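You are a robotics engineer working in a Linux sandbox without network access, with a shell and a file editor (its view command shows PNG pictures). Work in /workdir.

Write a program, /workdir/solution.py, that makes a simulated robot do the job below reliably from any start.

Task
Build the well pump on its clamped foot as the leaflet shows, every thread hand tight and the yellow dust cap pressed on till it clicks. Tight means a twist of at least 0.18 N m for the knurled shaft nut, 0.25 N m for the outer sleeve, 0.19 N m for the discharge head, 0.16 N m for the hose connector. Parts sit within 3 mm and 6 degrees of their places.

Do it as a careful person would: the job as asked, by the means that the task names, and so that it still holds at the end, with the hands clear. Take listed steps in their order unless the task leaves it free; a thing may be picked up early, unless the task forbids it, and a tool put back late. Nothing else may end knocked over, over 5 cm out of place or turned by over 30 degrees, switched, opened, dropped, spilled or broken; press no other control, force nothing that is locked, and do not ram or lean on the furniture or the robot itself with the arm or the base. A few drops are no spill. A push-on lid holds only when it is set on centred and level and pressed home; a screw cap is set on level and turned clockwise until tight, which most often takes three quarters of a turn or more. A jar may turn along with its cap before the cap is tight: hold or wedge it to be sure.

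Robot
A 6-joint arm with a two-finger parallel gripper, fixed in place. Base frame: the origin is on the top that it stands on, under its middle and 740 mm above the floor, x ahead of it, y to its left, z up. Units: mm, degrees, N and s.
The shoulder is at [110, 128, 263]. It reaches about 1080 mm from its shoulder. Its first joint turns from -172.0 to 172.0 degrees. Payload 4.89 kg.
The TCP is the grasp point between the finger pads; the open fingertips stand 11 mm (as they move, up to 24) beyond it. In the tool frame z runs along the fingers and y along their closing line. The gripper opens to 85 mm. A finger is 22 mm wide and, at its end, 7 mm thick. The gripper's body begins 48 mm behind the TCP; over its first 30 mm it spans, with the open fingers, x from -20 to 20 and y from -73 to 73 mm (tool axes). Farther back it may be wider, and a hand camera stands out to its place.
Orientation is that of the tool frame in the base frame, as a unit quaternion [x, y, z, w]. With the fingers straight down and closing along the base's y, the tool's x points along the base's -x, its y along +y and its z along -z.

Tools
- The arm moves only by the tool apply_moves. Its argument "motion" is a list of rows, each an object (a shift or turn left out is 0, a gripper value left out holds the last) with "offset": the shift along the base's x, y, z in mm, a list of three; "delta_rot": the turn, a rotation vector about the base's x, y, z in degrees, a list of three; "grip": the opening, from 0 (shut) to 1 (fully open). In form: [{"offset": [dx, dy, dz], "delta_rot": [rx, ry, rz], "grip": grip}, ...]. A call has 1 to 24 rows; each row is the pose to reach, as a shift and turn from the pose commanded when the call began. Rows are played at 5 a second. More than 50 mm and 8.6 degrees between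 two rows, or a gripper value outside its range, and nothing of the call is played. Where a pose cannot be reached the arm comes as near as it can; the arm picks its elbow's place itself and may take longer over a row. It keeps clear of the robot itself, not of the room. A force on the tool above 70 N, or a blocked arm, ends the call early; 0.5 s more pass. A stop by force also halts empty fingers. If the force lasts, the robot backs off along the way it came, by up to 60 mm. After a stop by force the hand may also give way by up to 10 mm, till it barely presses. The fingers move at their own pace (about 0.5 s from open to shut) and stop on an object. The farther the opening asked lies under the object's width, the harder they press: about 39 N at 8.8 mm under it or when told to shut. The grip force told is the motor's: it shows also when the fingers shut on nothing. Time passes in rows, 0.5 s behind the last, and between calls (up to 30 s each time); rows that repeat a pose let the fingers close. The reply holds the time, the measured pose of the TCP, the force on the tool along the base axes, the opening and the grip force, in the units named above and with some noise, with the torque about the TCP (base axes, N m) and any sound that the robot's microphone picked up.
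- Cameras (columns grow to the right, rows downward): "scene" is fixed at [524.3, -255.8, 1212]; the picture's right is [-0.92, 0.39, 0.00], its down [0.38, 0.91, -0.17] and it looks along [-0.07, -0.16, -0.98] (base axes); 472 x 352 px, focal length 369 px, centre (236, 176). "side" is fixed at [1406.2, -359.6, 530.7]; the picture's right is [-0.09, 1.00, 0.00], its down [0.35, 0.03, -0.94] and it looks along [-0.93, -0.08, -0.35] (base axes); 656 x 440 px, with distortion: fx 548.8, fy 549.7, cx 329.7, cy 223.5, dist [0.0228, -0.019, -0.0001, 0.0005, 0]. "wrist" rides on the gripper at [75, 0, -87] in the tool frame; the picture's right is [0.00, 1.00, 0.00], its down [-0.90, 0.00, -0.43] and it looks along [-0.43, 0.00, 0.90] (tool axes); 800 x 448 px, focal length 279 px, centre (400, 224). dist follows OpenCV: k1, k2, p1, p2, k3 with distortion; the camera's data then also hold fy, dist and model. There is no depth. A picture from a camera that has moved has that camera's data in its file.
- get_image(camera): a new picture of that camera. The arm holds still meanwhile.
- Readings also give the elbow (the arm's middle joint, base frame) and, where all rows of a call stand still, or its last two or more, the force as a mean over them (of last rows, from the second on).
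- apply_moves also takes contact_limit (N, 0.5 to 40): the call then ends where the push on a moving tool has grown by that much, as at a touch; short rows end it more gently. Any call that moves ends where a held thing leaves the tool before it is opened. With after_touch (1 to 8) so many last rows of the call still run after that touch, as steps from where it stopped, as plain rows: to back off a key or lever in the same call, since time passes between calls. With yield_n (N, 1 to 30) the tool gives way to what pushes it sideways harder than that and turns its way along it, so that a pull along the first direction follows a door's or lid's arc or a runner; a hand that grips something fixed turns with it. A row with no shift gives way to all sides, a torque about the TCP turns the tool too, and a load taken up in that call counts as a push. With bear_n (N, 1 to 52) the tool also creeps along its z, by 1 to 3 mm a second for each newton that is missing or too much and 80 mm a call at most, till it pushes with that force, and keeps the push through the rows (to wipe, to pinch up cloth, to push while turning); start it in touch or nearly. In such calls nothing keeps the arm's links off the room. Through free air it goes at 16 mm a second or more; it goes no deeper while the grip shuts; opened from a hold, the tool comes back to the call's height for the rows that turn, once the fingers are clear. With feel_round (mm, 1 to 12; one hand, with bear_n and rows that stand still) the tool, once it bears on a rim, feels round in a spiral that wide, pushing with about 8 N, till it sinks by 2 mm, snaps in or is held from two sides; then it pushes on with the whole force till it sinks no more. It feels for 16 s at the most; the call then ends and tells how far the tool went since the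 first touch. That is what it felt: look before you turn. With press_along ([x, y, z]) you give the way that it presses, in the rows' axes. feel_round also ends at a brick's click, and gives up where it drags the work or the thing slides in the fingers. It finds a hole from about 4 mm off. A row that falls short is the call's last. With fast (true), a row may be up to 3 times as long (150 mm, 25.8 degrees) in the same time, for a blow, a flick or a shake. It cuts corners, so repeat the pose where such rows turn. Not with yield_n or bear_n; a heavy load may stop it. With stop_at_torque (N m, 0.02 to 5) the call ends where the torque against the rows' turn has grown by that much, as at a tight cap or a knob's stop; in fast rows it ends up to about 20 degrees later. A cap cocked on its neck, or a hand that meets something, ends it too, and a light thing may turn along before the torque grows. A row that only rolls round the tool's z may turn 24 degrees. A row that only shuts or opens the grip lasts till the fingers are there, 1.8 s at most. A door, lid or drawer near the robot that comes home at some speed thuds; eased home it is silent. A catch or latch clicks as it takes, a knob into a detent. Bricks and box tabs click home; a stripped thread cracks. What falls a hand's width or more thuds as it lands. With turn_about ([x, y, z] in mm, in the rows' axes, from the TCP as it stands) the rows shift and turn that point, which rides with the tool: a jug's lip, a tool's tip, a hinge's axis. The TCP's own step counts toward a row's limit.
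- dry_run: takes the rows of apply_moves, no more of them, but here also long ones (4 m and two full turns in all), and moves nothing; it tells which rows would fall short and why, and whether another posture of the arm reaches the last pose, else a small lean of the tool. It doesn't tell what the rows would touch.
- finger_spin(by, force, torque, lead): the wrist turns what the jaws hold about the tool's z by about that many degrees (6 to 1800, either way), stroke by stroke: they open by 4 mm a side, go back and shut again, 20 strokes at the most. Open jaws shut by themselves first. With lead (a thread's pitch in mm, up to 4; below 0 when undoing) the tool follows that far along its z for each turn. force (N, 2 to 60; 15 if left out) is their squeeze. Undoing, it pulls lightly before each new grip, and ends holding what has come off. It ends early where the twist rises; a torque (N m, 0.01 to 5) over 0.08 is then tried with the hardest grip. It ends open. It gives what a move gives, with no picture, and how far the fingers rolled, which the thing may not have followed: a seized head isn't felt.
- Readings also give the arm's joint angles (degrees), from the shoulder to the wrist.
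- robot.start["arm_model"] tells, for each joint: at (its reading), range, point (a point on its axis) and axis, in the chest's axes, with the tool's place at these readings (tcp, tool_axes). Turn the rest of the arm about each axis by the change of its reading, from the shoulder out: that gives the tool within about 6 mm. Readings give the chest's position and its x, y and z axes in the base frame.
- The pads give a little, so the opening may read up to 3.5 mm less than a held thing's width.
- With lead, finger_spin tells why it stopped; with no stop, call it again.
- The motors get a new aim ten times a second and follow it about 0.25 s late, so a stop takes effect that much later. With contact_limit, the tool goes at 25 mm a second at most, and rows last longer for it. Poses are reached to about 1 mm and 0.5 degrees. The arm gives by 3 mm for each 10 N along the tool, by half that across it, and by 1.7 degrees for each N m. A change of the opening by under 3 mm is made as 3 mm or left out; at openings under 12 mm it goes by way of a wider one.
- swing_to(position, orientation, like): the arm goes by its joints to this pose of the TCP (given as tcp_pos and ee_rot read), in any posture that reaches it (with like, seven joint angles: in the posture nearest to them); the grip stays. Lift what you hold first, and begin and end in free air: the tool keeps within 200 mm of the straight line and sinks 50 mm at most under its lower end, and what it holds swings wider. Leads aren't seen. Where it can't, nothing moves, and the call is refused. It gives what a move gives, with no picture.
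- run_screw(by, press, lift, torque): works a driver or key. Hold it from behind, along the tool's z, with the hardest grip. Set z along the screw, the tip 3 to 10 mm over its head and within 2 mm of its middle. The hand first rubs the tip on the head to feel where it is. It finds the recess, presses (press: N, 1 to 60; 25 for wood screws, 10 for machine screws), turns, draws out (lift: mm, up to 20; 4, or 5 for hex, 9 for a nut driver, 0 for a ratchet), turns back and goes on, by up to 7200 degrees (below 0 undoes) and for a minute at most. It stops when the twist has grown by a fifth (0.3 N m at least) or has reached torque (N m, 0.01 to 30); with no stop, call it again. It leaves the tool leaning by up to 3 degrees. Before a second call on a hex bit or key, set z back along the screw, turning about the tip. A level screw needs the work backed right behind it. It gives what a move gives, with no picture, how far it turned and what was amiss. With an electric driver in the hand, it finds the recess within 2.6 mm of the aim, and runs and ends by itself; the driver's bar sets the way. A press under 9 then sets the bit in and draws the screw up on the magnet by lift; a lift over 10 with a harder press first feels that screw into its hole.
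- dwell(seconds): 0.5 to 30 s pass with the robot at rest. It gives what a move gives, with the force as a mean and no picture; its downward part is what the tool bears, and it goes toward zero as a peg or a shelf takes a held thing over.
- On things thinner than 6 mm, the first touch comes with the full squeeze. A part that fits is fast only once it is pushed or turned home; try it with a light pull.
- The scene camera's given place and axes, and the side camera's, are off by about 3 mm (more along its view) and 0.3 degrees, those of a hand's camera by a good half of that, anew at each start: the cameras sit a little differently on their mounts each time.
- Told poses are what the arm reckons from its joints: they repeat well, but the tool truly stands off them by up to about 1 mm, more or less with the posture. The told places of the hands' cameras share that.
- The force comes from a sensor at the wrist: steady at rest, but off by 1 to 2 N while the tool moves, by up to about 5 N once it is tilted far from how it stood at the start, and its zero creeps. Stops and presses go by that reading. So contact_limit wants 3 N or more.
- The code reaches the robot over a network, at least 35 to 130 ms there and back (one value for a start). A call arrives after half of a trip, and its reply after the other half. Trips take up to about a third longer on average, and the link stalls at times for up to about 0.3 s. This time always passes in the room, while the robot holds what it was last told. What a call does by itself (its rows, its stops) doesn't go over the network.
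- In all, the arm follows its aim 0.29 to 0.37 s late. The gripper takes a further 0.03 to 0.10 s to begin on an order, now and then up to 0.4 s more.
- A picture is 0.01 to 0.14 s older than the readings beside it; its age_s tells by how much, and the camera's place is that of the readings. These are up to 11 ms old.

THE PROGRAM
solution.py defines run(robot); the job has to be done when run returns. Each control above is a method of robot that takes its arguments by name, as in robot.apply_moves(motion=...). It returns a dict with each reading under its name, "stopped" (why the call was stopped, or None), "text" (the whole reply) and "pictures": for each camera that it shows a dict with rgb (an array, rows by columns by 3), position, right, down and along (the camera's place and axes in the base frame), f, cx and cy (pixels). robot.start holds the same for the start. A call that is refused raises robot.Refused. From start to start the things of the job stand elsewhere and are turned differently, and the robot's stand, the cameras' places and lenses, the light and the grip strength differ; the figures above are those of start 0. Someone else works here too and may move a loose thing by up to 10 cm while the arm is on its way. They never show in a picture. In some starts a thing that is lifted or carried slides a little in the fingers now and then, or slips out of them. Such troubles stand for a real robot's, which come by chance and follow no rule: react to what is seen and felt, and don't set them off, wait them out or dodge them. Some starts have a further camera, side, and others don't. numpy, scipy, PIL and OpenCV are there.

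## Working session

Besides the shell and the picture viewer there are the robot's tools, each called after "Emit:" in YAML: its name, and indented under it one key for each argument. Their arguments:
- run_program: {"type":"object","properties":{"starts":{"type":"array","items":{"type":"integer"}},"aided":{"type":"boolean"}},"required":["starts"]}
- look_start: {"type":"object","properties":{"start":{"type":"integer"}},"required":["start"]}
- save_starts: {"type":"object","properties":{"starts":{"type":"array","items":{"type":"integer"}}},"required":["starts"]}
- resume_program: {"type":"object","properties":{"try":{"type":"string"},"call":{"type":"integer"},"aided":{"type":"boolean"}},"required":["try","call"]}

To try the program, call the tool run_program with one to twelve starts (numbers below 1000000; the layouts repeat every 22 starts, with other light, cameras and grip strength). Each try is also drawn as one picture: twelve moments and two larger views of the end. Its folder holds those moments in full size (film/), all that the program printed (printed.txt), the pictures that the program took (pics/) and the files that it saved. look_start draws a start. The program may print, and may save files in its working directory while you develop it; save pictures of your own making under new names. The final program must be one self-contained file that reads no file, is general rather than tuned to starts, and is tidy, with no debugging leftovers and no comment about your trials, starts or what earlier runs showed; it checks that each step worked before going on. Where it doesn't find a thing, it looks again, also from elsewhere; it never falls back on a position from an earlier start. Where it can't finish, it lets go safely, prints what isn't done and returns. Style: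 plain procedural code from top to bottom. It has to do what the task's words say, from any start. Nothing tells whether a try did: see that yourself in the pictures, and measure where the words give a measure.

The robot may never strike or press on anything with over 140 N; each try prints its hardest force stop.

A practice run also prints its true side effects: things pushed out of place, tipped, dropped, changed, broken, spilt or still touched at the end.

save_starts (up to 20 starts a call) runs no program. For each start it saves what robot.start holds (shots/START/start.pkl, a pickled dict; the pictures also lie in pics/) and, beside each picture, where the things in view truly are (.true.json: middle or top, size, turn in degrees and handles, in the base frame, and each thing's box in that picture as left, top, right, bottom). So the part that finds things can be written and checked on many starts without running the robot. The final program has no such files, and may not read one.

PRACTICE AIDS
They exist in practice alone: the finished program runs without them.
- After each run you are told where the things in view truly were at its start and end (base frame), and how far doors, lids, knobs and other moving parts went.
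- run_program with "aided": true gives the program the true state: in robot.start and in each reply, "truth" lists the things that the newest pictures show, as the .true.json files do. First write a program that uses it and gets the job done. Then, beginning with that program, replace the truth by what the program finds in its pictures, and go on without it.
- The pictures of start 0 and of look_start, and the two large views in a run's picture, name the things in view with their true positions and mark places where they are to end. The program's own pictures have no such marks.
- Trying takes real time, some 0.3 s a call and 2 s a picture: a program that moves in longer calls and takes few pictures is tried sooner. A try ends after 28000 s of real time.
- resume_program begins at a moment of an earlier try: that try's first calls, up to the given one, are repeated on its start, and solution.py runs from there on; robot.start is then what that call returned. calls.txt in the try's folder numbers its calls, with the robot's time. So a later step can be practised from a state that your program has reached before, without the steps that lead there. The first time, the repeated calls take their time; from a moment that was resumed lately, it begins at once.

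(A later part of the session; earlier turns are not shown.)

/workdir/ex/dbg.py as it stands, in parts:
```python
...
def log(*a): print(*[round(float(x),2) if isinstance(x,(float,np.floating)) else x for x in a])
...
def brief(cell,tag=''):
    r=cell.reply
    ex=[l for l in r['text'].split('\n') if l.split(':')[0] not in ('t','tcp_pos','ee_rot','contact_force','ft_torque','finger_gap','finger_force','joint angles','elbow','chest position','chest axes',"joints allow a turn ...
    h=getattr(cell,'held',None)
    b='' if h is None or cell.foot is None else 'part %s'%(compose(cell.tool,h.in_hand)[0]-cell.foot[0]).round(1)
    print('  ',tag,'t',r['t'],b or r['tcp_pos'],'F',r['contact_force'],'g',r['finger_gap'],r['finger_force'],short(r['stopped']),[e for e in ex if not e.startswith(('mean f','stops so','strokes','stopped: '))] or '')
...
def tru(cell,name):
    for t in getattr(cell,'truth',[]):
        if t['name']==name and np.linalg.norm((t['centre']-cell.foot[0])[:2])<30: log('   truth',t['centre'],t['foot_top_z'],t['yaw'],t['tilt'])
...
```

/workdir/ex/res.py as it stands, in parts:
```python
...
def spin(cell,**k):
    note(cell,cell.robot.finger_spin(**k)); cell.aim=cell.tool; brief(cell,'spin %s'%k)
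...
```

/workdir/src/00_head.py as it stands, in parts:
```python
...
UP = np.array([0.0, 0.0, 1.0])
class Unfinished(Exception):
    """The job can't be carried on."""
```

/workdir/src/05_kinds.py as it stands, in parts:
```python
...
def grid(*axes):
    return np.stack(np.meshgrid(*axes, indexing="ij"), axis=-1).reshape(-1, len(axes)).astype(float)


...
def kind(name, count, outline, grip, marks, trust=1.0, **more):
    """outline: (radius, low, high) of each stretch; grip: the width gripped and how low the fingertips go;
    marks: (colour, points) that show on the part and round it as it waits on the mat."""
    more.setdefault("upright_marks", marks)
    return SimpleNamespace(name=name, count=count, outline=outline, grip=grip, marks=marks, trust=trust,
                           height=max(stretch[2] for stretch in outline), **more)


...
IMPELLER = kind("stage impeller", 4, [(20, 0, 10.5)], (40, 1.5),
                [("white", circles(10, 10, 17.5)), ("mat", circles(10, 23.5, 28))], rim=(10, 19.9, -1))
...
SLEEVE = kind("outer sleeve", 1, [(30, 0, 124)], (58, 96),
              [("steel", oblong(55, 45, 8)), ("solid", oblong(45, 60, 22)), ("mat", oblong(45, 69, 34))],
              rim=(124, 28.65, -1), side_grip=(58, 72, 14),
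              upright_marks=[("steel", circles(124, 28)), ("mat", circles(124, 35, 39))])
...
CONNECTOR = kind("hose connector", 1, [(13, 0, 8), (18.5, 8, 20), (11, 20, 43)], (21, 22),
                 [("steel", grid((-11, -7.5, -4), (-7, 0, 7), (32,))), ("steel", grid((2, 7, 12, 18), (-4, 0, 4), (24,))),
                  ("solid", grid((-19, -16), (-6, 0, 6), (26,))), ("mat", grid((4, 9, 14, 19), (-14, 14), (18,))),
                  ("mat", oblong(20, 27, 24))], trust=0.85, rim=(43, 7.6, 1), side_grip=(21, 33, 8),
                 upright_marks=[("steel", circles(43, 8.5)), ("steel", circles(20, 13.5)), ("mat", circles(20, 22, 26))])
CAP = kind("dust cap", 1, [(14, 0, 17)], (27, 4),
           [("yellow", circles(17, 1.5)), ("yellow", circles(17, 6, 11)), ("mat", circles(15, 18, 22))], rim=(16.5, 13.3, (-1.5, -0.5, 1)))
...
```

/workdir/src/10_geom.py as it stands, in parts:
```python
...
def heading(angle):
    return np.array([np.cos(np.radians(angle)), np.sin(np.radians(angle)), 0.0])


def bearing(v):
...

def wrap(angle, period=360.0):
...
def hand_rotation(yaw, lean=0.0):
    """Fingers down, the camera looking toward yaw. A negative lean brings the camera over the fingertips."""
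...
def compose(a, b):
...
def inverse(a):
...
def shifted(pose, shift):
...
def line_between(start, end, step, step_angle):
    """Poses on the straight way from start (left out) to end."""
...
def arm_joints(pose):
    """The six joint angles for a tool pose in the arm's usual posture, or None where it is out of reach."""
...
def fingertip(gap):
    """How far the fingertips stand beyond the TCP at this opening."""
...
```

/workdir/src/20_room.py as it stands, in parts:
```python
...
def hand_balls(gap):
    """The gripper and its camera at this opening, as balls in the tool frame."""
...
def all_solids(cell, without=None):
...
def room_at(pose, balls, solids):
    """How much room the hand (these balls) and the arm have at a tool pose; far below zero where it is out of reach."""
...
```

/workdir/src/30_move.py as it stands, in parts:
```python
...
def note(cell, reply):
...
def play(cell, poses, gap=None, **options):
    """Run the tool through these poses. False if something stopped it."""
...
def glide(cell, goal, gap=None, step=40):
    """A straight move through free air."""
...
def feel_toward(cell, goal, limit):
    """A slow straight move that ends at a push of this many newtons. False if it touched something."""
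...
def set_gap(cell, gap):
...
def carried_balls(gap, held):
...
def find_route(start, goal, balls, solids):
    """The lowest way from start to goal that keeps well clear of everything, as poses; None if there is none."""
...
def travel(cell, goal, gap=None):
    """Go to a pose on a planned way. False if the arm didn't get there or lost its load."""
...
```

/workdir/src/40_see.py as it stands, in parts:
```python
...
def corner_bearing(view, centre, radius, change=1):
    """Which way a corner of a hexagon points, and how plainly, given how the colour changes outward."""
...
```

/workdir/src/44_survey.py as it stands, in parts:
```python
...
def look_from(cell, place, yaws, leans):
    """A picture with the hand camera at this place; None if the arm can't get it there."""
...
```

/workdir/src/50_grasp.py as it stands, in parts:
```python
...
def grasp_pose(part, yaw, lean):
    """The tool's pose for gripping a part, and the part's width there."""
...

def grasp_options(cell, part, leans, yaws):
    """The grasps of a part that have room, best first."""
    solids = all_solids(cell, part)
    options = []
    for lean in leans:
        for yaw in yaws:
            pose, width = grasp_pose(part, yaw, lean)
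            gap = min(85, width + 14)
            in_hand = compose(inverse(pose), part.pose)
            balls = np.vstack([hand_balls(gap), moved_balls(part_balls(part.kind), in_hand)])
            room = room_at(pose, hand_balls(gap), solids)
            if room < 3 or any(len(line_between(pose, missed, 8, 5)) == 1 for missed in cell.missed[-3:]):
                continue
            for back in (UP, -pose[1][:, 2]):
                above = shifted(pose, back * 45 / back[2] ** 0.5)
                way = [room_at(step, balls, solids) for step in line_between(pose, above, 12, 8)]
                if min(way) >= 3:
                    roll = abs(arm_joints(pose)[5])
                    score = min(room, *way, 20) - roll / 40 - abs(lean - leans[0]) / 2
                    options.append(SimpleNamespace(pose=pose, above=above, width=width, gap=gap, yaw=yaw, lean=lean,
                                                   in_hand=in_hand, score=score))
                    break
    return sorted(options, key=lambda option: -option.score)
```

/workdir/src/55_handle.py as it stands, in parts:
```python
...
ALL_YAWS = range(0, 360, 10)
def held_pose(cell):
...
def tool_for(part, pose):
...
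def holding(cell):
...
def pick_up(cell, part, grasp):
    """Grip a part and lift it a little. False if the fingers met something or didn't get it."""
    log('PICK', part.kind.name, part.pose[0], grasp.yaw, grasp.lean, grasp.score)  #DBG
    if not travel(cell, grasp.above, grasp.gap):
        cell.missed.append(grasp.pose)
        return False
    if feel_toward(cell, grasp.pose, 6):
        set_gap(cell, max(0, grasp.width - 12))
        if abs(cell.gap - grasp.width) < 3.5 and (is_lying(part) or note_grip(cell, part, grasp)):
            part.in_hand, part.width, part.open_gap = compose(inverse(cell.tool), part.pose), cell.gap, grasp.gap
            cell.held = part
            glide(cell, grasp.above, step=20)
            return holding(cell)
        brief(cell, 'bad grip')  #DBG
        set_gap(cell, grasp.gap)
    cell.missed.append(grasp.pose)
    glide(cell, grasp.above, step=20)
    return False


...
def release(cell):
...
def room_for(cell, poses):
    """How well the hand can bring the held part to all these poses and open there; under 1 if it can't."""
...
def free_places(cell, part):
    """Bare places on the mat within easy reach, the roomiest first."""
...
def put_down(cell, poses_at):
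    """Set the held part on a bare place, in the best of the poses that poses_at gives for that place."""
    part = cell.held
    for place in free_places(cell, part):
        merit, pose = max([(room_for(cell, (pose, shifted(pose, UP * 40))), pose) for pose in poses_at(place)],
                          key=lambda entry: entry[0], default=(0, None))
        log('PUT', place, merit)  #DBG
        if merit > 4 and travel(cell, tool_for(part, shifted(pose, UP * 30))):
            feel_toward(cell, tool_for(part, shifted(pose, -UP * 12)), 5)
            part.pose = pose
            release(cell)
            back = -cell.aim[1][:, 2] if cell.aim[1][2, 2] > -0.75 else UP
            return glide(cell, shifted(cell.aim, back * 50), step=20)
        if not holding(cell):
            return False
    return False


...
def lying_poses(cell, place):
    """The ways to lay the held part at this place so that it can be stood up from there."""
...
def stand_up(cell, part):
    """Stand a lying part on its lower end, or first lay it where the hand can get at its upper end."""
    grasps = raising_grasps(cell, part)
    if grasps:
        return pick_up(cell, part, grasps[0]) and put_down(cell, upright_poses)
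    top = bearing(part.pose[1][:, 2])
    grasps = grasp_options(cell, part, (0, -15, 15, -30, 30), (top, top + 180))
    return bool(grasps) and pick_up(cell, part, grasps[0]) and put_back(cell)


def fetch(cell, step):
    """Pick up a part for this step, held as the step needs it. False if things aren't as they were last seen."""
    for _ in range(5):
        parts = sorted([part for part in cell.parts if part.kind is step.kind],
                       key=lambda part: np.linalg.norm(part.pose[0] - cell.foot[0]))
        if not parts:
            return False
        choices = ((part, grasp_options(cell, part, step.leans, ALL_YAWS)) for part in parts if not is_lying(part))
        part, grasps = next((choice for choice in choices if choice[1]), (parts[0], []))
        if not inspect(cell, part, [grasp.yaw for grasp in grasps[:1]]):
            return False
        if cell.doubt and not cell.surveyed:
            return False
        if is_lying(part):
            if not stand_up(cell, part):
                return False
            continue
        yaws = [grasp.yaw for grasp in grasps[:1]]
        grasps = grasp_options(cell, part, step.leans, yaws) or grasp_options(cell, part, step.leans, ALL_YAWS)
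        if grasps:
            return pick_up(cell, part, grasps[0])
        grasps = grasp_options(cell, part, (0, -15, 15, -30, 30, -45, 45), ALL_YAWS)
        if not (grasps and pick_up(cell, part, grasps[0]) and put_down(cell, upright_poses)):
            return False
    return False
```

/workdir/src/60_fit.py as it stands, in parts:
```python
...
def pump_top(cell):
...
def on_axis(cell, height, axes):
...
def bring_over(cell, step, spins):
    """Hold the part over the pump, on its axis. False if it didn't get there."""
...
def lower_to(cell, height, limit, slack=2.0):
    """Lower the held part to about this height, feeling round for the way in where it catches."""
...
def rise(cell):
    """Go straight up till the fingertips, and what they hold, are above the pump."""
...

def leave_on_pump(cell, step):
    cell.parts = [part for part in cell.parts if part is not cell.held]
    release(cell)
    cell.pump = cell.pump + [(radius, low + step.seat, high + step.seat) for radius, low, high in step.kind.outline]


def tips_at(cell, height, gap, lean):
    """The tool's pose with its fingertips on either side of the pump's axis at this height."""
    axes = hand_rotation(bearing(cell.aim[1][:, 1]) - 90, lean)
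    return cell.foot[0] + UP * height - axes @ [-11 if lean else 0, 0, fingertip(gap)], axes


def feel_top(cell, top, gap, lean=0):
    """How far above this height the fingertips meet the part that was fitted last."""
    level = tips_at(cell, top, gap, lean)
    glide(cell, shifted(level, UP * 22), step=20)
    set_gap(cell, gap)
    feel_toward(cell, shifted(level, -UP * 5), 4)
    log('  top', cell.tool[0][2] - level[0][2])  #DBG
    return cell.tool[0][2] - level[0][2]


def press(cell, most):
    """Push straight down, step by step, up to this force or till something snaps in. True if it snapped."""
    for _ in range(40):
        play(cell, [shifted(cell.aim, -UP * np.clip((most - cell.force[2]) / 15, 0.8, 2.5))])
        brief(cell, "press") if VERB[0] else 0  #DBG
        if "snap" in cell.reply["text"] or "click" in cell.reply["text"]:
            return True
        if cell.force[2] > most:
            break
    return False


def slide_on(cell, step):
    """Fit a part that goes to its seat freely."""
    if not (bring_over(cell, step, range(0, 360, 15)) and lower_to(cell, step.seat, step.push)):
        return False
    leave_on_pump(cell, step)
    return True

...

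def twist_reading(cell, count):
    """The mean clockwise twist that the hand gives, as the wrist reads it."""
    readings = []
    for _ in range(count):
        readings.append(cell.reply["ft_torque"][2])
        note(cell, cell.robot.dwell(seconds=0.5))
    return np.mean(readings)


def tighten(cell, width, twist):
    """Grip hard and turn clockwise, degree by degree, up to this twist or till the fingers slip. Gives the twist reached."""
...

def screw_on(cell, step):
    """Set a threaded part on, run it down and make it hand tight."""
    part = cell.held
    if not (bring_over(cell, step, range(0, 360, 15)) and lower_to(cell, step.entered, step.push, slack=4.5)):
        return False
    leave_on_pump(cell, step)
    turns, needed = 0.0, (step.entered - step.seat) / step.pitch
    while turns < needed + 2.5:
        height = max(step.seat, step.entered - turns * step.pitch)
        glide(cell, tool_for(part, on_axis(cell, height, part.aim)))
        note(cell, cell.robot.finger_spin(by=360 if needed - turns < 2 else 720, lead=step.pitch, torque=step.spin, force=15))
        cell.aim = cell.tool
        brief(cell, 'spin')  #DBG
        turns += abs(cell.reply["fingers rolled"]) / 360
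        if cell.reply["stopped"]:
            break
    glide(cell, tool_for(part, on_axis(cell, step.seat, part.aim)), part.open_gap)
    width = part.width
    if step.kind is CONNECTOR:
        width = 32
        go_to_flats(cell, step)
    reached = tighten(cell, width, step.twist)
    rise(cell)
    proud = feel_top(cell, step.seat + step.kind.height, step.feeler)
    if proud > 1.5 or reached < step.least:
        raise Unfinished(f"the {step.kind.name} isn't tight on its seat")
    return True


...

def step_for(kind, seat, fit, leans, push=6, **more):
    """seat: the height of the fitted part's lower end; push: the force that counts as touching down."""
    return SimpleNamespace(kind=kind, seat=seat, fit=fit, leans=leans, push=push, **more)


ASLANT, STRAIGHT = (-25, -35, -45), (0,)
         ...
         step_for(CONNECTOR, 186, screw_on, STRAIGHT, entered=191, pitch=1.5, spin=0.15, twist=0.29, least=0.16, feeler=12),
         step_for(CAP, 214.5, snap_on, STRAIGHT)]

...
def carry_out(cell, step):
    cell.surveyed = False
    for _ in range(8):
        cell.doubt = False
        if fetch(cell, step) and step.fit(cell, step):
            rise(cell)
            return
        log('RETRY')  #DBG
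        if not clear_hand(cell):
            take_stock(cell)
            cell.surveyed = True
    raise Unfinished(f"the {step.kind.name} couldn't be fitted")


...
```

```bash
cd /workdir && python3 - <<'E'
def sub(f,a,b):
    s=open(f).read(); assert a in s,(f,a); open(f,'w').write(s.replace(a,b,1))
def cut(f,a,b,new=''):
    s=open(f).read(); i=s.index(a); j=s.index(b,i) if b else len(s); open(f,'w').write(s[:i]+new+s[j:])
G='src/50_grasp.py'; H='src/55_handle.py'; F='src/60_fit.py'
cut(G,'def grasp_options',None,'''def grasp_options(cell, part, leans, yaws):
    """The grasps of a part that have room and haven't just failed, best first."""
    solids, options = all_solids(cell, part), []
    for lean, yaw in grid(leans, yaws):
        pose, width = grasp_pose(part, yaw, lean)
        gap = min(85, width + 14)
        balls = hand_balls(gap)
        if room_at(pose, balls, solids) < 3 or any(len(line_between(pose, missed, 8, 4)) == 1 for missed in cell.missed[-3:]):
            continue
        for back in (UP, -pose[1][:, 2]):
            above = shifted(pose, back * 45 / back[2] ** 0.5)
            room = min(room_at(step, balls, solids) for step in line_between(above, pose, 12, 8) + [above])
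            if room >= 3:
                score = min(room, 20) - abs(arm_joints(pose)[5]) / 40 - abs(lean - leans[0]) / 3
                options.append(SimpleNamespace(pose=pose, above=above, width=width, gap=gap, yaw=yaw, lean=lean, score=score))
                break
    return sorted(options, key=lambda option: -option.score)


def way_out(cell):
    """Poses that lift the part just gripped: straight up, or first a little aside where something overhangs it."""
    solids, balls = all_solids(cell), carried_balls(cell.gap, cell.held)

    def way(aside):
        low, high = shifted(cell.aim, UP * 7), shifted(cell.aim, aside + UP * 50)
        return ([low] + line_between(low, shifted(low, aside), 10, 8) if aside.any() else []) + line_between(
            shifted(low, aside), high, 15, 8)

    def merit(aside):
        rooms = [min(room_at(pose, balls, solids), 8) for pose in way(aside)]
        return min(rooms[-3:]) + 0.5 * min(rooms) - np.linalg.norm(aside) / 20

    asides = [np.zeros(3)] + [heading(angle) * length for length in (15, 30, 45) for angle in range(0, 360, 30)]
    return way(asides[0] if merit(asides[0]) > 8 else max(asides, key=merit))

''')
sub(H,'''            glide(cell, grasp.above, step=20)
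            return holding(cell)''','''            play(cell, way_out(cell))
            return holding(cell)''')
sub(H,'''            return glide(cell, shifted(cell.aim, back * 50), step=20)''','''            glide(cell, shifted(cell.aim, back * 50), step=20)
            return True''')
sub(H,"(0, -15, 15, -30, 30), (top, top + 180))","sorted(range(-40, 41, 5), key=abs), (top, top + 180))")
sub(H,"(0, -15, 15, -30, 30, -45, 45), ALL_YAWS)","(-10, 0, -20, 15, -30, 30, -45, 45), ALL_YAWS)")
cut(F,'def leave_on_pump','def twist_reading','''def leave_on_pump(cell, step):
    part = cell.held
    cell.parts = [other for other in cell.parts if other is not part]
    release(cell)
    cell.pump = cell.pump + [(radius, low + step.seat, high + step.seat) for radius, low, high in step.kind.outline]
    return part


def reach_for(cell, part, height):
    """Bring the open fingers round a part that is on the pump with its lower end at this height."""
    goal = tool_for(part, on_axis(cell, height, part.aim))
    if np.linalg.norm(goal[0] - cell.aim[0]) > 12 or abs(cell.gap - part.open_gap) > 12:
        rise(cell)
        glide(cell, shifted(goal, UP * (cell.aim[0][2] - goal[0][2])), part.open_gap)
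        feel_toward(cell, goal, 8)
    else:
        glide(cell, goal, part.open_gap)


def take_back(cell, part):
    """Grip the part between the fingers, which didn't sit right, to lift it off the pump again."""
    set_gap(cell, max(0, part.width - 12))
    cell.held = part
    if not holding(cell):
        raise Unfinished(f"the {part.kind.name} doesn't sit right and can't be taken off")
    cell.pump = cell.pump[:-len(part.kind.outline)]
    cell.parts.append(part)


def feel_top(cell, step, lean=0):
    """How far above its due height the fingertips, on either side of the pump's axis, meet the part fitted last."""
    axes = hand_rotation(bearing(cell.aim[1][:, 1]) - 90, lean)
    tips = axes @ [-11 if lean else 0, 0, fingertip(step.feeler)]
    cell.due = cell.foot[0] + UP * (step.seat + step.kind.height) - tips, axes
    rise(cell)
    glide(cell, shifted(cell.due, UP * (pump_top(cell) + 18 - step.seat - step.kind.height)), step.feeler, step=20)
    feel_toward(cell, shifted(cell.due, -UP * 5), 4)
    log('  top', proud(cell))  #DBG
    return proud(cell)


def proud(cell):
    return cell.tool[0][2] - cell.due[0][2]


def press(cell, most):
    """Push straight down, step by step, up to this force or till something clicks in."""
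    clicks = cell.clicks
    for _ in range(70):
        if cell.force[2] > most or cell.clicks > clicks:
            break
        play(cell, [shifted(cell.aim, -UP * np.clip((most - cell.force[2]) / 15, 0.8, 2.5))])
    log('  pressed', proud(cell), cell.force, cell.clicks)  #DBG


def slide_on(cell, step):
    """Fit a part that goes to its seat freely."""
    if not (bring_over(cell, step, range(0, 360, 15)) and lower_to(cell, step.seat, step.push)):
        return False
    leave_on_pump(cell, step)
    return True


def press_on(cell, step):
    """Fit a part that is tight on the shaft: pushed down as far as the grip holds, then pressed home with the fingertips."""
    if not (bring_over(cell, step, range(0, 360, 60 if step.kind is IMPELLER else 15))
            and lower_to(cell, step.entered, step.push, slack=6)):
        return False
    feel_toward(cell, shifted(cell.aim, UP * (step.seat - 3 - held_pose(cell)[0][2])), 25)
    brief(cell, 'pushed')  #DBG
    cell.foot = shifted(cell.foot, np.clip(held_pose(cell)[0] - cell.foot[0], -1.5, 1.5) * [0.35, 0.35, 0])
    part = leave_on_pump(cell, step)
    feel_top(cell, step, -30)
    press(cell, 35)
    if proud(cell) > 0.6:
        press(cell, 55)
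    height = step.seat + proud(cell)
    if height < step.seat + 1.5:
        return True
    reach_for(cell, part, height)
    take_back(cell, part)
    return False


''')
cut(F,'def screw_on','def step_for','''def spin(cell, by, **options):
    """Turn what the fingers are round, stroke by stroke. Gives how many turns they rolled."""
    note(cell, cell.robot.finger_spin(by=by, **options))
    cell.aim = cell.tool
    brief(cell, 'spin')  #DBG
    return abs(cell.reply.get("fingers rolled", by)) / 360


def run_down(cell, step, part, height):
    """Spin a threaded part down from this height till it resists."""
    left = (height - step.seat) / step.pitch
    while left > -1.5:
        reach_for(cell, part, step.seat + max(0, left) * step.pitch)
        left -= max(0.2, spin(cell, 360 if left < 2 else 720, lead=step.pitch, torque=step.spin, force=15))
        if cell.reply["stopped"]:
            break
    reach_for(cell, part, step.seat + max(0, left) * step.pitch)


def screw_on(cell, step):
    """Set a threaded part on, run it down and make it hand tight. One that jams is undone and taken off."""
    if not (bring_over(cell, step, range(0, 360, 15)) and lower_to(cell, step.entered, step.push, slack=4.5)):
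        return False
    part, height = leave_on_pump(cell, step), step.entered
    for _ in range(3):
        run_down(cell, step, part, height)
        on_flats = step.kind is CONNECTOR and go_to_flats(cell, step)
        tight = tighten(cell, 32 if on_flats else part.width, step.twist) >= step.least + 0.015
        height = step.seat + feel_top(cell, step)
        if tight and height < step.seat + 2.2:
            return True
        if tight:
            break
    reach_for(cell, part, height)
    spin(cell, -min(1800, 360 * (max(0, step.entered - height) / step.pitch + 1)), lead=-step.pitch, force=40)
    take_back(cell, part)
    return False


def go_to_flats(cell, step):
    """Bring the open fingers beside two flats of the connector's hexagon. False if they stay at its barb."""
    barb, gap, yaw = cell.aim, cell.gap, bearing(cell.aim[1][:, 1]) - 90
    rise(cell)
    view = look_from(cell, cell.foot[0] + UP * (pump_top(cell) + 160), (yaw, yaw - 30, yaw + 30), (-25, -10))
    grip = barb
    if view is not None:
        corner, plain = corner_bearing(view, cell.foot[0] + UP * (step.seat + 20), 17.3, (1, 0, -1))
        log('  flats', corner, plain); tru(cell, CONNECTOR.name)  #DBG
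        grip, gap = (cell.foot[0] + UP * (step.seat + 11 + fingertip(32)), hand_rotation(yaw + wrap(corner - yaw, 60))), 52
    if travel(cell, shifted(grip, UP * 50), gap):
        feel_toward(cell, grip, 8)
    return view is not None


def snap_on(cell, step):
    """Set the cap on the connector and press it till it clicks."""
    clicks = cell.clicks
    if not (bring_over(cell, step, range(0, 360, 15)) and lower_to(cell, step.seat + 1.5, step.push)):
        return False
    part = leave_on_pump(cell, step)
    feel_top(cell, step)
    press(cell, 25 if cell.clicks > clicks else 56)
    height = step.seat + proud(cell)
    if cell.clicks > clicks and height < step.seat + 2:
        return True
    reach_for(cell, part, height)
    take_back(cell, part)
    return False


''')
sub(F,'step_for(CAP, 214.5, snap_on, STRAIGHT)','step_for(CAP, 214.5, snap_on, STRAIGHT, feeler=0)')
sub(F,'for _ in range(8):\n        cell.doubt','for _ in range(10):\n        cell.doubt')
E
cat >> tmp/g.py <<'E'
    SLEEVE.side_grip=(58,72,14)
    g=grasp_options(cell,p,sorted(range(-40,41,5),key=abs),(308.2,128.2)); print([(x.yaw,x.lean,round(x.score,1)) for x in g])
    cell.aim=g[0].pose; p.in_hand=compose(inverse(cell.aim),p.pose); cell.held=p; cell.gap=58
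    import time; t=time.time(); w=way_out(cell); print(time.time()-t,[((q[0]-cell.aim[0]).round(0),round(room_at(q,carried_balls(58,p),all_solids(cell)),1)) for q in w])
    for pl in free_places(cell,p)[:2]:
        for pose in lying_poses(cell,pl)[:3]: print(pl,room_for(cell,[pose]),find_route(w[-1],tool_for(p,shifted(pose,UP*30)),carried_balls(58,p),all_solids(cell)) is not None) if setattr(p,'open_gap',72) is None else 0
E
python3 tmp/g.py | tail -8; ./mk </dev/null
```

```text
[(np.float64(308.2), np.float64(-20.0), np.float64(0.5)), (np.float64(308.2), np.float64(-15.0), np.float64(-0.8))]
0.8260641098022461 [(array([0., 0., 7.]), np.float64(5.8)), (array([4., 8., 7.]), np.float64(7.4)), (array([ 9., 16.,  7.]), np.float64(5.8)), (array([14., 23.,  7.]), np.float64(5.7)), (array([18., 31.,  7.]), np.float64(7.0)), (array([22., 39.,  7.]), np.float64(9.6)), (array([22., 39., 21.]), np.float64(14.3)), (array([22., 39., 36.]), np.float64(15.4)), (array([22., 39., 50.]), np.float64(12.6))]
[ 491.07 -436.05    0.  ] 23.717521156262322 True
[ 491.07 -436.05    0.  ] 22.769674450291134 True
[ 491.07 -436.05    0.  ] 21.76709555885987 True
[ 512.   -414.56    0.  ] 23.8888841065835 True
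[ 512.   -414.56    0.  ] 22.951030118002638 True
[ 512.   -414.56    0.  ] 21.95861967843697 True
```

```bash
cd /workdir; ls; wc -l src/*.py; cat mk; cat pr
```

```text
ex
mk
pics
pr
runs
shots
solution.py
src
start0
tb.py
tmp
   20 src/00_head.py
   58 src/05_kinds.py
  112 src/10_geom.py
   97 src/20_room.py
  115 src/30_move.py
  127 src/40_see.py
   48 src/42_bench.py
  118 src/43_find.py
  178 src/44_survey.py
   55 src/50_grasp.py
  151 src/55_handle.py
  285 src/60_fit.py
 1364 total
#!/bin/bash
cat src/*.py ex/dbg.py - > solution.py
#!/bin/bash
# print a run's log, shortened: pr 029_start1 [width]
cat runs/$1/printed.txt | sed -e "s/{'bear_n': 8, 'feel_round'.*//; s/it sank and bears again, or is held from two sides/SANK/; s/the tool went since the first touch/went/; s/{'contact_limit': \([0-9]*\)}/L\1/; s/the twist at the wrist rose to the torque asked for/TWIST/" | grep -v '^ *$' | cut -c1-${2:-150}
```

```bash
cd /workdir; cat src/00_head.py src/05_kinds.py src/10_geom.py src/20_room.py src/30_move.py
```

```text
"""Build the four-stage well pump on its clamped foot, in the order of the leaflet.

Lengths are in mm, angles in degrees, forces in N and twists in N m; all places are in the base frame.
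A pose is a pair (position, rotation matrix). A part's pose has its origin at the middle of the part's
lower end and its z along the part's axis.
"""
from types import SimpleNamespace

import cv2
import numpy as np
from scipy import ndimage
from scipy.optimize import least_squares
from scipy.spatial.transform import Rotation

UP = np.array([0.0, 0.0, 1.0])



class Unfinished(Exception):
    """The job can't be carried on."""

# ---------------------------------------------------------------- the parts

def grid(*axes):
    return np.stack(np.meshgrid(*axes, indexing="ij"), axis=-1).reshape(-1, len(axes)).astype(float)


def circles(height, *radii):
    angles = np.arange(12) * np.pi / 6
    return np.vstack([np.column_stack([r * np.cos(angles + r), r * np.sin(angles + r), np.full(12, height)]) for r in radii])


def oblong(height, half_length, half_width):
    return np.vstack([grid(np.linspace(-half_length, half_length, 6)[1:-1], (-half_width, half_width), (height,)),
                      grid((-half_length, half_length), np.linspace(-half_width, half_width, 5)[1:-1], (height,))])


def kind(name, count, outline, grip, marks, trust=1.0, **more):
    """outline: (radius, low, high) of each stretch; grip: the width gripped and how low the fingertips go;
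    marks: (colour, points) that show on the part and round it as it waits on the mat."""
    more.setdefault("upright_marks", marks)
    return SimpleNamespace(name=name, count=count, outline=outline, grip=grip, marks=marks, trust=trust,
                           height=max(stretch[2] for stretch in outline), **more)


RING = kind("strainer ring", 1, [(29, 0, 22)], (58, 6),
            [("solid", circles(22, 28)), ("mat", circles(0, 6, 14)), ("mat", circles(22, 35, 38))],
            rim=(22, 28.4, -1))
IMPELLER = kind("stage impeller", 4, [(20, 0, 10.5)], (40, 1.5),
                [("white", circles(10, 10, 17.5)), ("mat", circles(10, 23.5, 28))], rim=(10, 19.9, -1))
BOWL = kind("diffuser bowl", 4, [(25.5, 0, 20)], (51, 3),
            [("dark", circles(20, 10, 17, 24)), ("mat", circles(18, 28.5, 34))], rim=(20, 6.2, 1))
SPIDER = kind("bearing spider", 1, [(25.5, 0, 12)], (51, 1.5),
              [("gleam", circles(12, 10.5, 23.5)), ("dim", circles(12, 3, 17)), ("mat", circles(12, 30, 34))],
              rim=(12, 25.1, -1))
BUSH = kind("shaft bush", 1, [(12, 0, 18)], (24, 11),
            [("white", circles(18, 9)), ("dim", circles(18, 1.5)), ("mat", circles(16, 17, 21))], rim=(18, 5.7, 1))
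NUT = kind("knurled shaft nut", 1, [(13, 0, 10)], (26, 1.5),
           [("brass", circles(10, 8, 11)), ("dim", circles(10, 1)), ("mat", circles(10, 17, 21))], rim=(10, 4.4, 1))
SLEEVE = kind("outer sleeve", 1, [(30, 0, 124)], (58, 96),
              [("steel", oblong(55, 45, 8)), ("solid", oblong(45, 60, 22)), ("mat", oblong(45, 69, 34))],
              rim=(124, 28.65, -1), side_grip=(58, 72, 14),
              upright_marks=[("steel", circles(124, 28)), ("mat", circles(124, 35, 39))])
HEAD = kind("discharge head", 1, [(29, 0, 15), (23.5, 15, 35)], (42, 18),
            [("gleam", circles(35, 17)), ("brass", circles(15, 18, 22, 26)), ("mat", circles(15, 35, 40))],
            rim=(35, 13.4, 1))
POPPET = kind("valve poppet", 1, [(12, 0, 6), (6, 6, 33)], (12, 22),
              [("red", circles(33, 2)), ("red", circles(5, 8)), ("mat", circles(5, 16, 20))], rim=(4, 11.5, (-1.5, 1.5, 0)))
CONNECTOR = kind("hose connector", 1, [(13, 0, 8), (18.5, 8, 20), (11, 20, 43)], (21, 22),
                 [("steel", grid((-11, -7.5, -4), (-7, 0, 7), (32,))), ("steel", grid((2, 7, 12, 18), (-4, 0, 4), (24,))),
                  ("solid", grid((-19, -16), (-6, 0, 6), (26,))), ("mat", grid((4, 9, 14, 19), (-14, 14), (18,))),
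                  ("mat", oblong(20, 27, 24))], trust=0.85, rim=(43, 7.6, 1), side_grip=(21, 33, 8),
                 upright_marks=[("steel", circles(43, 8.5)), ("steel", circles(20, 13.5)), ("mat", circles(20, 22, 26))])
CAP = kind("dust cap", 1, [(14, 0, 17)], (27, 4),
           [("yellow", circles(17, 1.5)), ("yellow", circles(17, 6, 11)), ("mat", circles(15, 18, 22))], rim=(16.5, 13.3, (-1.5, -0.5, 1)))
FOOT = kind("pump foot", 1, [(62, 0, 10)], None,
            [("brass", circles(55, 14, 19)), ("steel", oblong(10, 55, 40)), ("mat", oblong(10, 66, 51))])
KINDS = (RING, IMPELLER, BOWL, SPIDER, BUSH, NUT, SLEEVE, HEAD, POPPET, CONNECTOR, CAP)

# ---------------------------------------------------------------- poses

def unit(v):
    return np.asarray(v, float) / np.linalg.norm(v)


def heading(angle):
    return np.array([np.cos(np.radians(angle)), np.sin(np.radians(angle)), 0.0])


def bearing(v):
    return np.degrees(np.arctan2(v[1], v[0]))


def wrap(angle, period=360.0):
    return (angle + period / 2) % period - period / 2


def turn(vector):
    return Rotation.from_rotvec(vector, degrees=True).as_matrix()


def turn_between(start, end):
    return Rotation.from_matrix(end @ start.T).as_rotvec(degrees=True)


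def hand_rotation(yaw, lean=0.0):
    """Fingers down, the camera looking toward yaw. A negative lean brings the camera over the fingertips."""
    return turn(UP * yaw) @ turn([0, 180 - lean, 0])


def frame_along(axis):
    """A rotation whose z is this axis."""
    side = np.cross(UP, axis)
    side = unit(side) if np.linalg.norm(side) > 1e-6 else np.array([0.0, 1.0, 0.0])
    return np.column_stack([np.cross(side, axis), side, axis])


def compose(a, b):
    return a[0] + a[1] @ b[0], a[1] @ b[1]


def inverse(a):
    return -a[1].T @ a[0], a[1].T


def shifted(pose, shift):
    return pose[0] + np.asarray(shift, float), pose[1]


def line_between(start, end, step, step_angle):
    """Poses on the straight way from start (left out) to end."""
    shift, spin = end[0] - start[0], turn_between(start[1], end[1])
    count = int(max(1, np.ceil(np.linalg.norm(shift) / step), np.ceil(np.linalg.norm(spin) / step_angle)))
    return [(start[0] + shift * k / count, turn(spin * k / count) @ start[1]) for k in range(1, count + 1)]


# ---------------------------------------------------------------- the arm

SHOULDER = np.array([60.0, 0.0, 263.0])
UPPER_ARM, FOREARM, WRIST_LINK, WRIST_ASIDE, HAND_LENGTH = 425.0, 392.0, 100.0, 134.0, 242.0
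JOINT_LOW = np.array([-165.0, -90.0, 12.0, -60.0, 20.0, -170.0])
JOINT_HIGH = np.array([165.0, 105.0, 158.0, 267.0, 160.0, 170.0])


def arm_joints(pose):
    """The six joint angles for a tool pose in the arm's usual posture, or None where it is out of reach."""
    place, axes = pose
    wrist = place - HAND_LENGTH * axes[:, 2] - SHOULDER
    radius = np.hypot(wrist[0], wrist[1])
    if radius < WRIST_ASIDE + 30:
        return None
    pan = bearing(wrist) - np.degrees(np.arcsin(WRIST_ASIDE / radius))
    ahead, left = heading(pan), heading(pan + 90)
    link = unit(np.cross(axes[:, 2], left))
    reach = wrist - WRIST_LINK * link
    out, rise = reach @ ahead, reach[2]
    cos_elbow = (out ** 2 + rise ** 2 - UPPER_ARM ** 2 - FOREARM ** 2) / (2 * UPPER_ARM * FOREARM)
    if abs(cos_elbow) > 1:
        return None
    elbow = np.arccos(cos_elbow)
    lift = np.arctan2(out, rise) - np.arctan2(FOREARM * np.sin(elbow), UPPER_ARM + FOREARM * cos_elbow)
    pitch = np.degrees(lift + elbow + np.arctan2(link[2], link @ ahead))
    joints = np.array([pan, np.degrees(lift), np.degrees(elbow), pitch, np.degrees(np.arccos(axes[:, 2] @ left)),
                       np.degrees(np.arctan2(link @ axes[:, 1], -link @ axes[:, 0]))])
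    return joints if np.all((joints > JOINT_LOW) & (joints < JOINT_HIGH)) else None


def arm_chain(joints):
    """The tool's pose at these joint angles, and the arm's links as (end, end, radius)."""
    pan, lift, elbow, pitch, yaw, roll = joints
    ahead, left = heading(pan), heading(pan + 90)

    def leaning(angle):
        return np.sin(np.radians(angle)) * ahead + np.cos(np.radians(angle)) * UP

    knee = SHOULDER + UPPER_ARM * leaning(lift)
    end = knee + FOREARM * leaning(lift + elbow)
    link = leaning(lift + elbow - pitch + 90)
    wrist = end + WRIST_ASIDE * left + WRIST_LINK * link
    z = np.cos(np.radians(yaw)) * left + np.sin(np.radians(yaw)) * np.cross(left, link)
    x = turn(z * roll) @ -link
    links = [(SHOULDER + 138 * left, knee + 138 * left, 62), (knee, end, 52), (end, end + WRIST_ASIDE * left, 48),
             (wrist - (WRIST_LINK + 15) * link, wrist, 46), (wrist - 15 * z, wrist + 110 * z, 44)]
    return (wrist + HAND_LENGTH * z, np.column_stack([x, np.cross(z, x), z])), links


def fingertip(gap):
    """How far the fingertips stand beyond the TCP at this opening."""
    return min(23.7, np.sqrt(57.5 ** 2 - (gap / 2 - 5.5) ** 2) - 33.1)


# ---------------------------------------------------------------- what the arm must keep clear of

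def cylinder(pose, radius, low, high):
    return compose(pose, (UP * (low + high) / 2, np.eye(3))), np.array([radius, (high - low) / 2])


def box(pose, low, high):
    low, high = np.array(low, float), np.array(high, float)
    return compose(pose, ((low + high) / 2, np.eye(3))), (high - low) / 2


def standing_at(x, y, yaw=0.0):
    return np.array([x, y, 0.0]), turn(UP * yaw)


ROBOT_STAND = [box(standing_at(0, 0), (-122, -224, 74), (162, 224, 116)), cylinder(standing_at(60, 0), 112, 0, 80),
               cylinder(standing_at(60, 0), 78, 0, 345), cylinder(standing_at(-79, -174), 27, 100, 1500)]


def distance_to(points, solid):
    (centre, axes), half = solid
    local = np.abs((points - centre) @ axes)
    if len(half) == 2:
        local = np.column_stack([np.hypot(local[:, 0], local[:, 1]), local[:, 2]])
    beyond = local - half
    return np.linalg.norm(np.maximum(beyond, 0), axis=1) + np.minimum(beyond.max(axis=1), 0)


def clearance(balls, solids):
    """The least gap between any ball (x, y, z, radius) and any solid."""
    return min([np.min(distance_to(balls[:, :3], solid) - balls[:, 3]) for solid in solids], default=1000.0)


def moved_balls(balls, pose):
    return np.column_stack([pose[0] + balls[:, :3] @ pose[1].T, balls[:, 3]])


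def ball_row(start, end, radius):
    count = int(np.linalg.norm(np.subtract(end, start)) / (0.8 * radius)) + 2
    return np.column_stack([np.linspace(start, end, count), np.full(count, radius)])


def hand_balls(gap):
    """The gripper and its camera at this opening, as balls in the tool frame."""
    tip, side = fingertip(gap), gap / 2
    rows = [ball_row((0, 0, -104), (0, 0, -135), 38), ball_row((-34, 0, -97), (-34, 0, -120), 25),
            ball_row((40, 0, -118), (70, 0, -108), 11), ball_row((80, 0, -98), (82, 0, -104), 20)]
    for y in (-1, 1):
        rows.append(ball_row((0, 0, -75), (0, y * 32, -82), 20))
        for x in (-1, 1):
            rows += [ball_row((x * 8, y * (side + 3.5), tip - 3), (x * 8, y * (side + 3.5), tip - 36), 3.6),
                     ball_row((x * 7, y * (side + 7), tip - 27), (x * 7, y * (side + 24), tip - 50), 7),
                     ball_row((x * 7, y * (side + 24), tip - 50), (x * 7, y * (54 + gap / 9), -64 - gap / 4), 9),
                     ball_row((x * 13, y * (side + 7), tip - 44), (x * 13, y * 13, -77), 7)]
    return np.vstack(rows)


def part_solids(part):
    return [cylinder(part.pose, *section) for section in part.kind.outline]


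def part_balls(kind):
    """A part's outline as points in its own frame."""
    rim = np.array([heading(angle) for angle in range(0, 360, 30)])
    points = [rim * radius + UP * z for radius, low, high in kind.outline
              for z in np.linspace(low, high, 2 + int((high - low) / 15))]
    return np.column_stack([np.vstack(points), np.zeros(12 * len(points))])


def fixed_solids(cell):
    solids = ROBOT_STAND + cell.scenery
    if cell.foot is not None:
        solids = solids + [box(cell.foot, (-62, -47, 0), (62, 47, 10)), box(cell.foot, (-54, -14, 0), (54, 14, 23))]
        solids += [cylinder(cell.foot, *section) for section in cell.pump]
    return solids


def all_solids(cell, without=None):
    return fixed_solids(cell) + [solid for part in cell.parts if part is not without and part is not cell.held
                                 for solid in part_solids(part)]


def room_at(pose, balls, solids):
    """How much room the hand (these balls) and the arm have at a tool pose; far below zero where it is out of reach."""
    joints = arm_joints(pose)
    if joints is None:
        return -1000.0
    hand = moved_balls(balls, pose)
    links = [ball_row(*link) for link in arm_chain(joints)[1]]
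    arm, wrist = np.vstack(links), np.vstack(links[3:] + [hand])
    long_links = np.vstack(links[:2])
    gaps = np.linalg.norm(wrist[:, None, :3] - long_links[None, :, :3], axis=2) - wrist[:, 3:] - long_links[:, 3]
    bulky = np.vstack([hand[hand[:, 3] > 8], arm])
    return min(clearance(hand, solids), clearance(np.vstack(links[2:]), solids) - 5,
               clearance(long_links, solids[3:]) - 5, np.min(bulky[:, 2] - bulky[:, 3]), gaps.min() + 10)


# ---------------------------------------------------------------- moving

def note(cell, reply):
    cell.reply = reply
    cell.tool = np.array(reply["tcp_pos"], float), Rotation.from_quat(reply["ee_rot"]).as_matrix()
    cell.force = np.array(reply["contact_force"], float)
    cell.gap = float(reply["finger_gap"])
    cell.clicks += any(line.startswith("heard") and ("snap" in line or "click" in line) for line in reply["text"].split("\n"))


def play(cell, poses, gap=None, **options):
    """Run the tool through these poses. False if something stopped it."""
    for first in range(0, len(poses), 20):
        chunk = poses[first:first + 20]
        rows = [{"offset": (place - cell.aim[0]).tolist(), "delta_rot": turn_between(cell.aim[1], axes).tolist()}
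                for place, axes in chunk]
        if gap is not None:
            rows = [dict(row, grip=float(np.clip(gap / 85, 0, 1))) for row in rows]
        note(cell, cell.robot.apply_moves(motion=rows, **options))
        log_move(cell, options)  #DBG
        stopped = cell.reply["stopped"] or "out of reach" in cell.reply["text"]
        cell.aim = cell.tool if stopped or "bear_n" in options else chunk[-1]
        if stopped:
            return False
    return True


def trim_aim(cell):
    """In free air, draw the reckoned commanded pose toward the measured one; the joints' sticking averages out."""
    spin = turn_between(cell.aim[1], cell.tool[1])
    cell.aim = cell.aim[0] + 0.4 * (cell.tool[0] - cell.aim[0]), turn(0.4 * spin) @ cell.aim[1]


def glide(cell, goal, gap=None, step=40):
    """A straight move through free air."""
    arrived = play(cell, line_between(cell.aim, goal, step, 8) + [goal], gap)
    trim_aim(cell)
    return arrived


def feel_toward(cell, goal, limit):
    """A slow straight move that ends at a push of this many newtons. False if it touched something."""
    return play(cell, line_between(cell.aim, goal, 10, 4), contact_limit=limit)


def set_gap(cell, gap):
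    play(cell, [cell.aim] * 2, gap)


def carried_balls(gap, held):
    balls = hand_balls(gap)
    return balls if held is None else np.vstack([balls, moved_balls(part_balls(held.kind), held.in_hand)])


def raised(pose, height):
    """The pose lifted to this height, and drawn toward the robot as far as the reach asks."""
    inward = unit((SHOULDER - pose[0]) * [1, 1, 0])
    for pull in range(0, 300, 20):
        higher = shifted(pose, UP * max(0, height - pose[0][2]) + inward * pull)
        if arm_joints(higher) is not None:
            return higher
    return pose


def swing_between(start, end):
    """Poses on the way from start to end on which every joint turns evenly."""
    first, last = arm_joints(start), arm_joints(end)
    if first is None or last is None:
        return line_between(start, end, 40, 7)
    for count in range(1 + int(np.abs(last - first).max() / 7), 200):
        poses = [start] + [arm_chain(first + (last - first) * k / count)[0] for k in range(1, count)] + [end]
        if all(len(line_between(a, b, 45, 8)) == 1 for a, b in zip(poses, poses[1:])):
            return poses[1:]


def find_route(start, goal, balls, solids):
    """The lowest way from start to goal that keeps well clear of everything, as poses; None if there is none."""
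    best, best_room = None, 2.0
    for height in (0, 110, 150, 200, 250, 300, 350, 420, 520):
        leave, arrive = raised(start, height), raised(goal, height)
        across = swing_between(leave, arrive)
        ends = [line_between(start, leave, 40, 8), line_between(arrive, goal, 40, 8)]
        room = route_room([leave] + across, balls, solids, 25)
        room = min(room, 5 * route_room([start] + ends[0], balls, solids, 5),
                   5 * route_room([arrive] + ends[1], balls, solids, 5))
        if room > best_room + 1:
            best, best_room = (ends[0] if leave[0][2] > start[0][2] else []) + across + ends[1], room
        if room >= 25:
            break
    return best


def route_room(poses, balls, solids, enough):
    """The least room along a way, counted up to enough."""
    room = enough
    for start, end in zip(poses, poses[1:]):
        for pose in line_between(start, end, 20, 5):
            room = min(room, room_at(pose, balls, solids), np.min(moved_balls(balls, pose)[:, 2]) + 5)
            if room < 0:
                return room
    return room


def travel(cell, goal, gap=None):
    """Go to a pose on a planned way. False if the arm didn't get there or lost its load."""
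    balls = carried_balls(max(cell.gap, gap or 0), cell.held)
    route = find_route(cell.aim, goal, balls, all_solids(cell, cell.held))
    if route is None:
        log('no route', cell.aim[0], goal[0])  #DBG
        return False
    arrived = play(cell, route, gap)
    trim_aim(cell)
    return arrived and np.linalg.norm(cell.tool[0] - goal[0]) < 8
```

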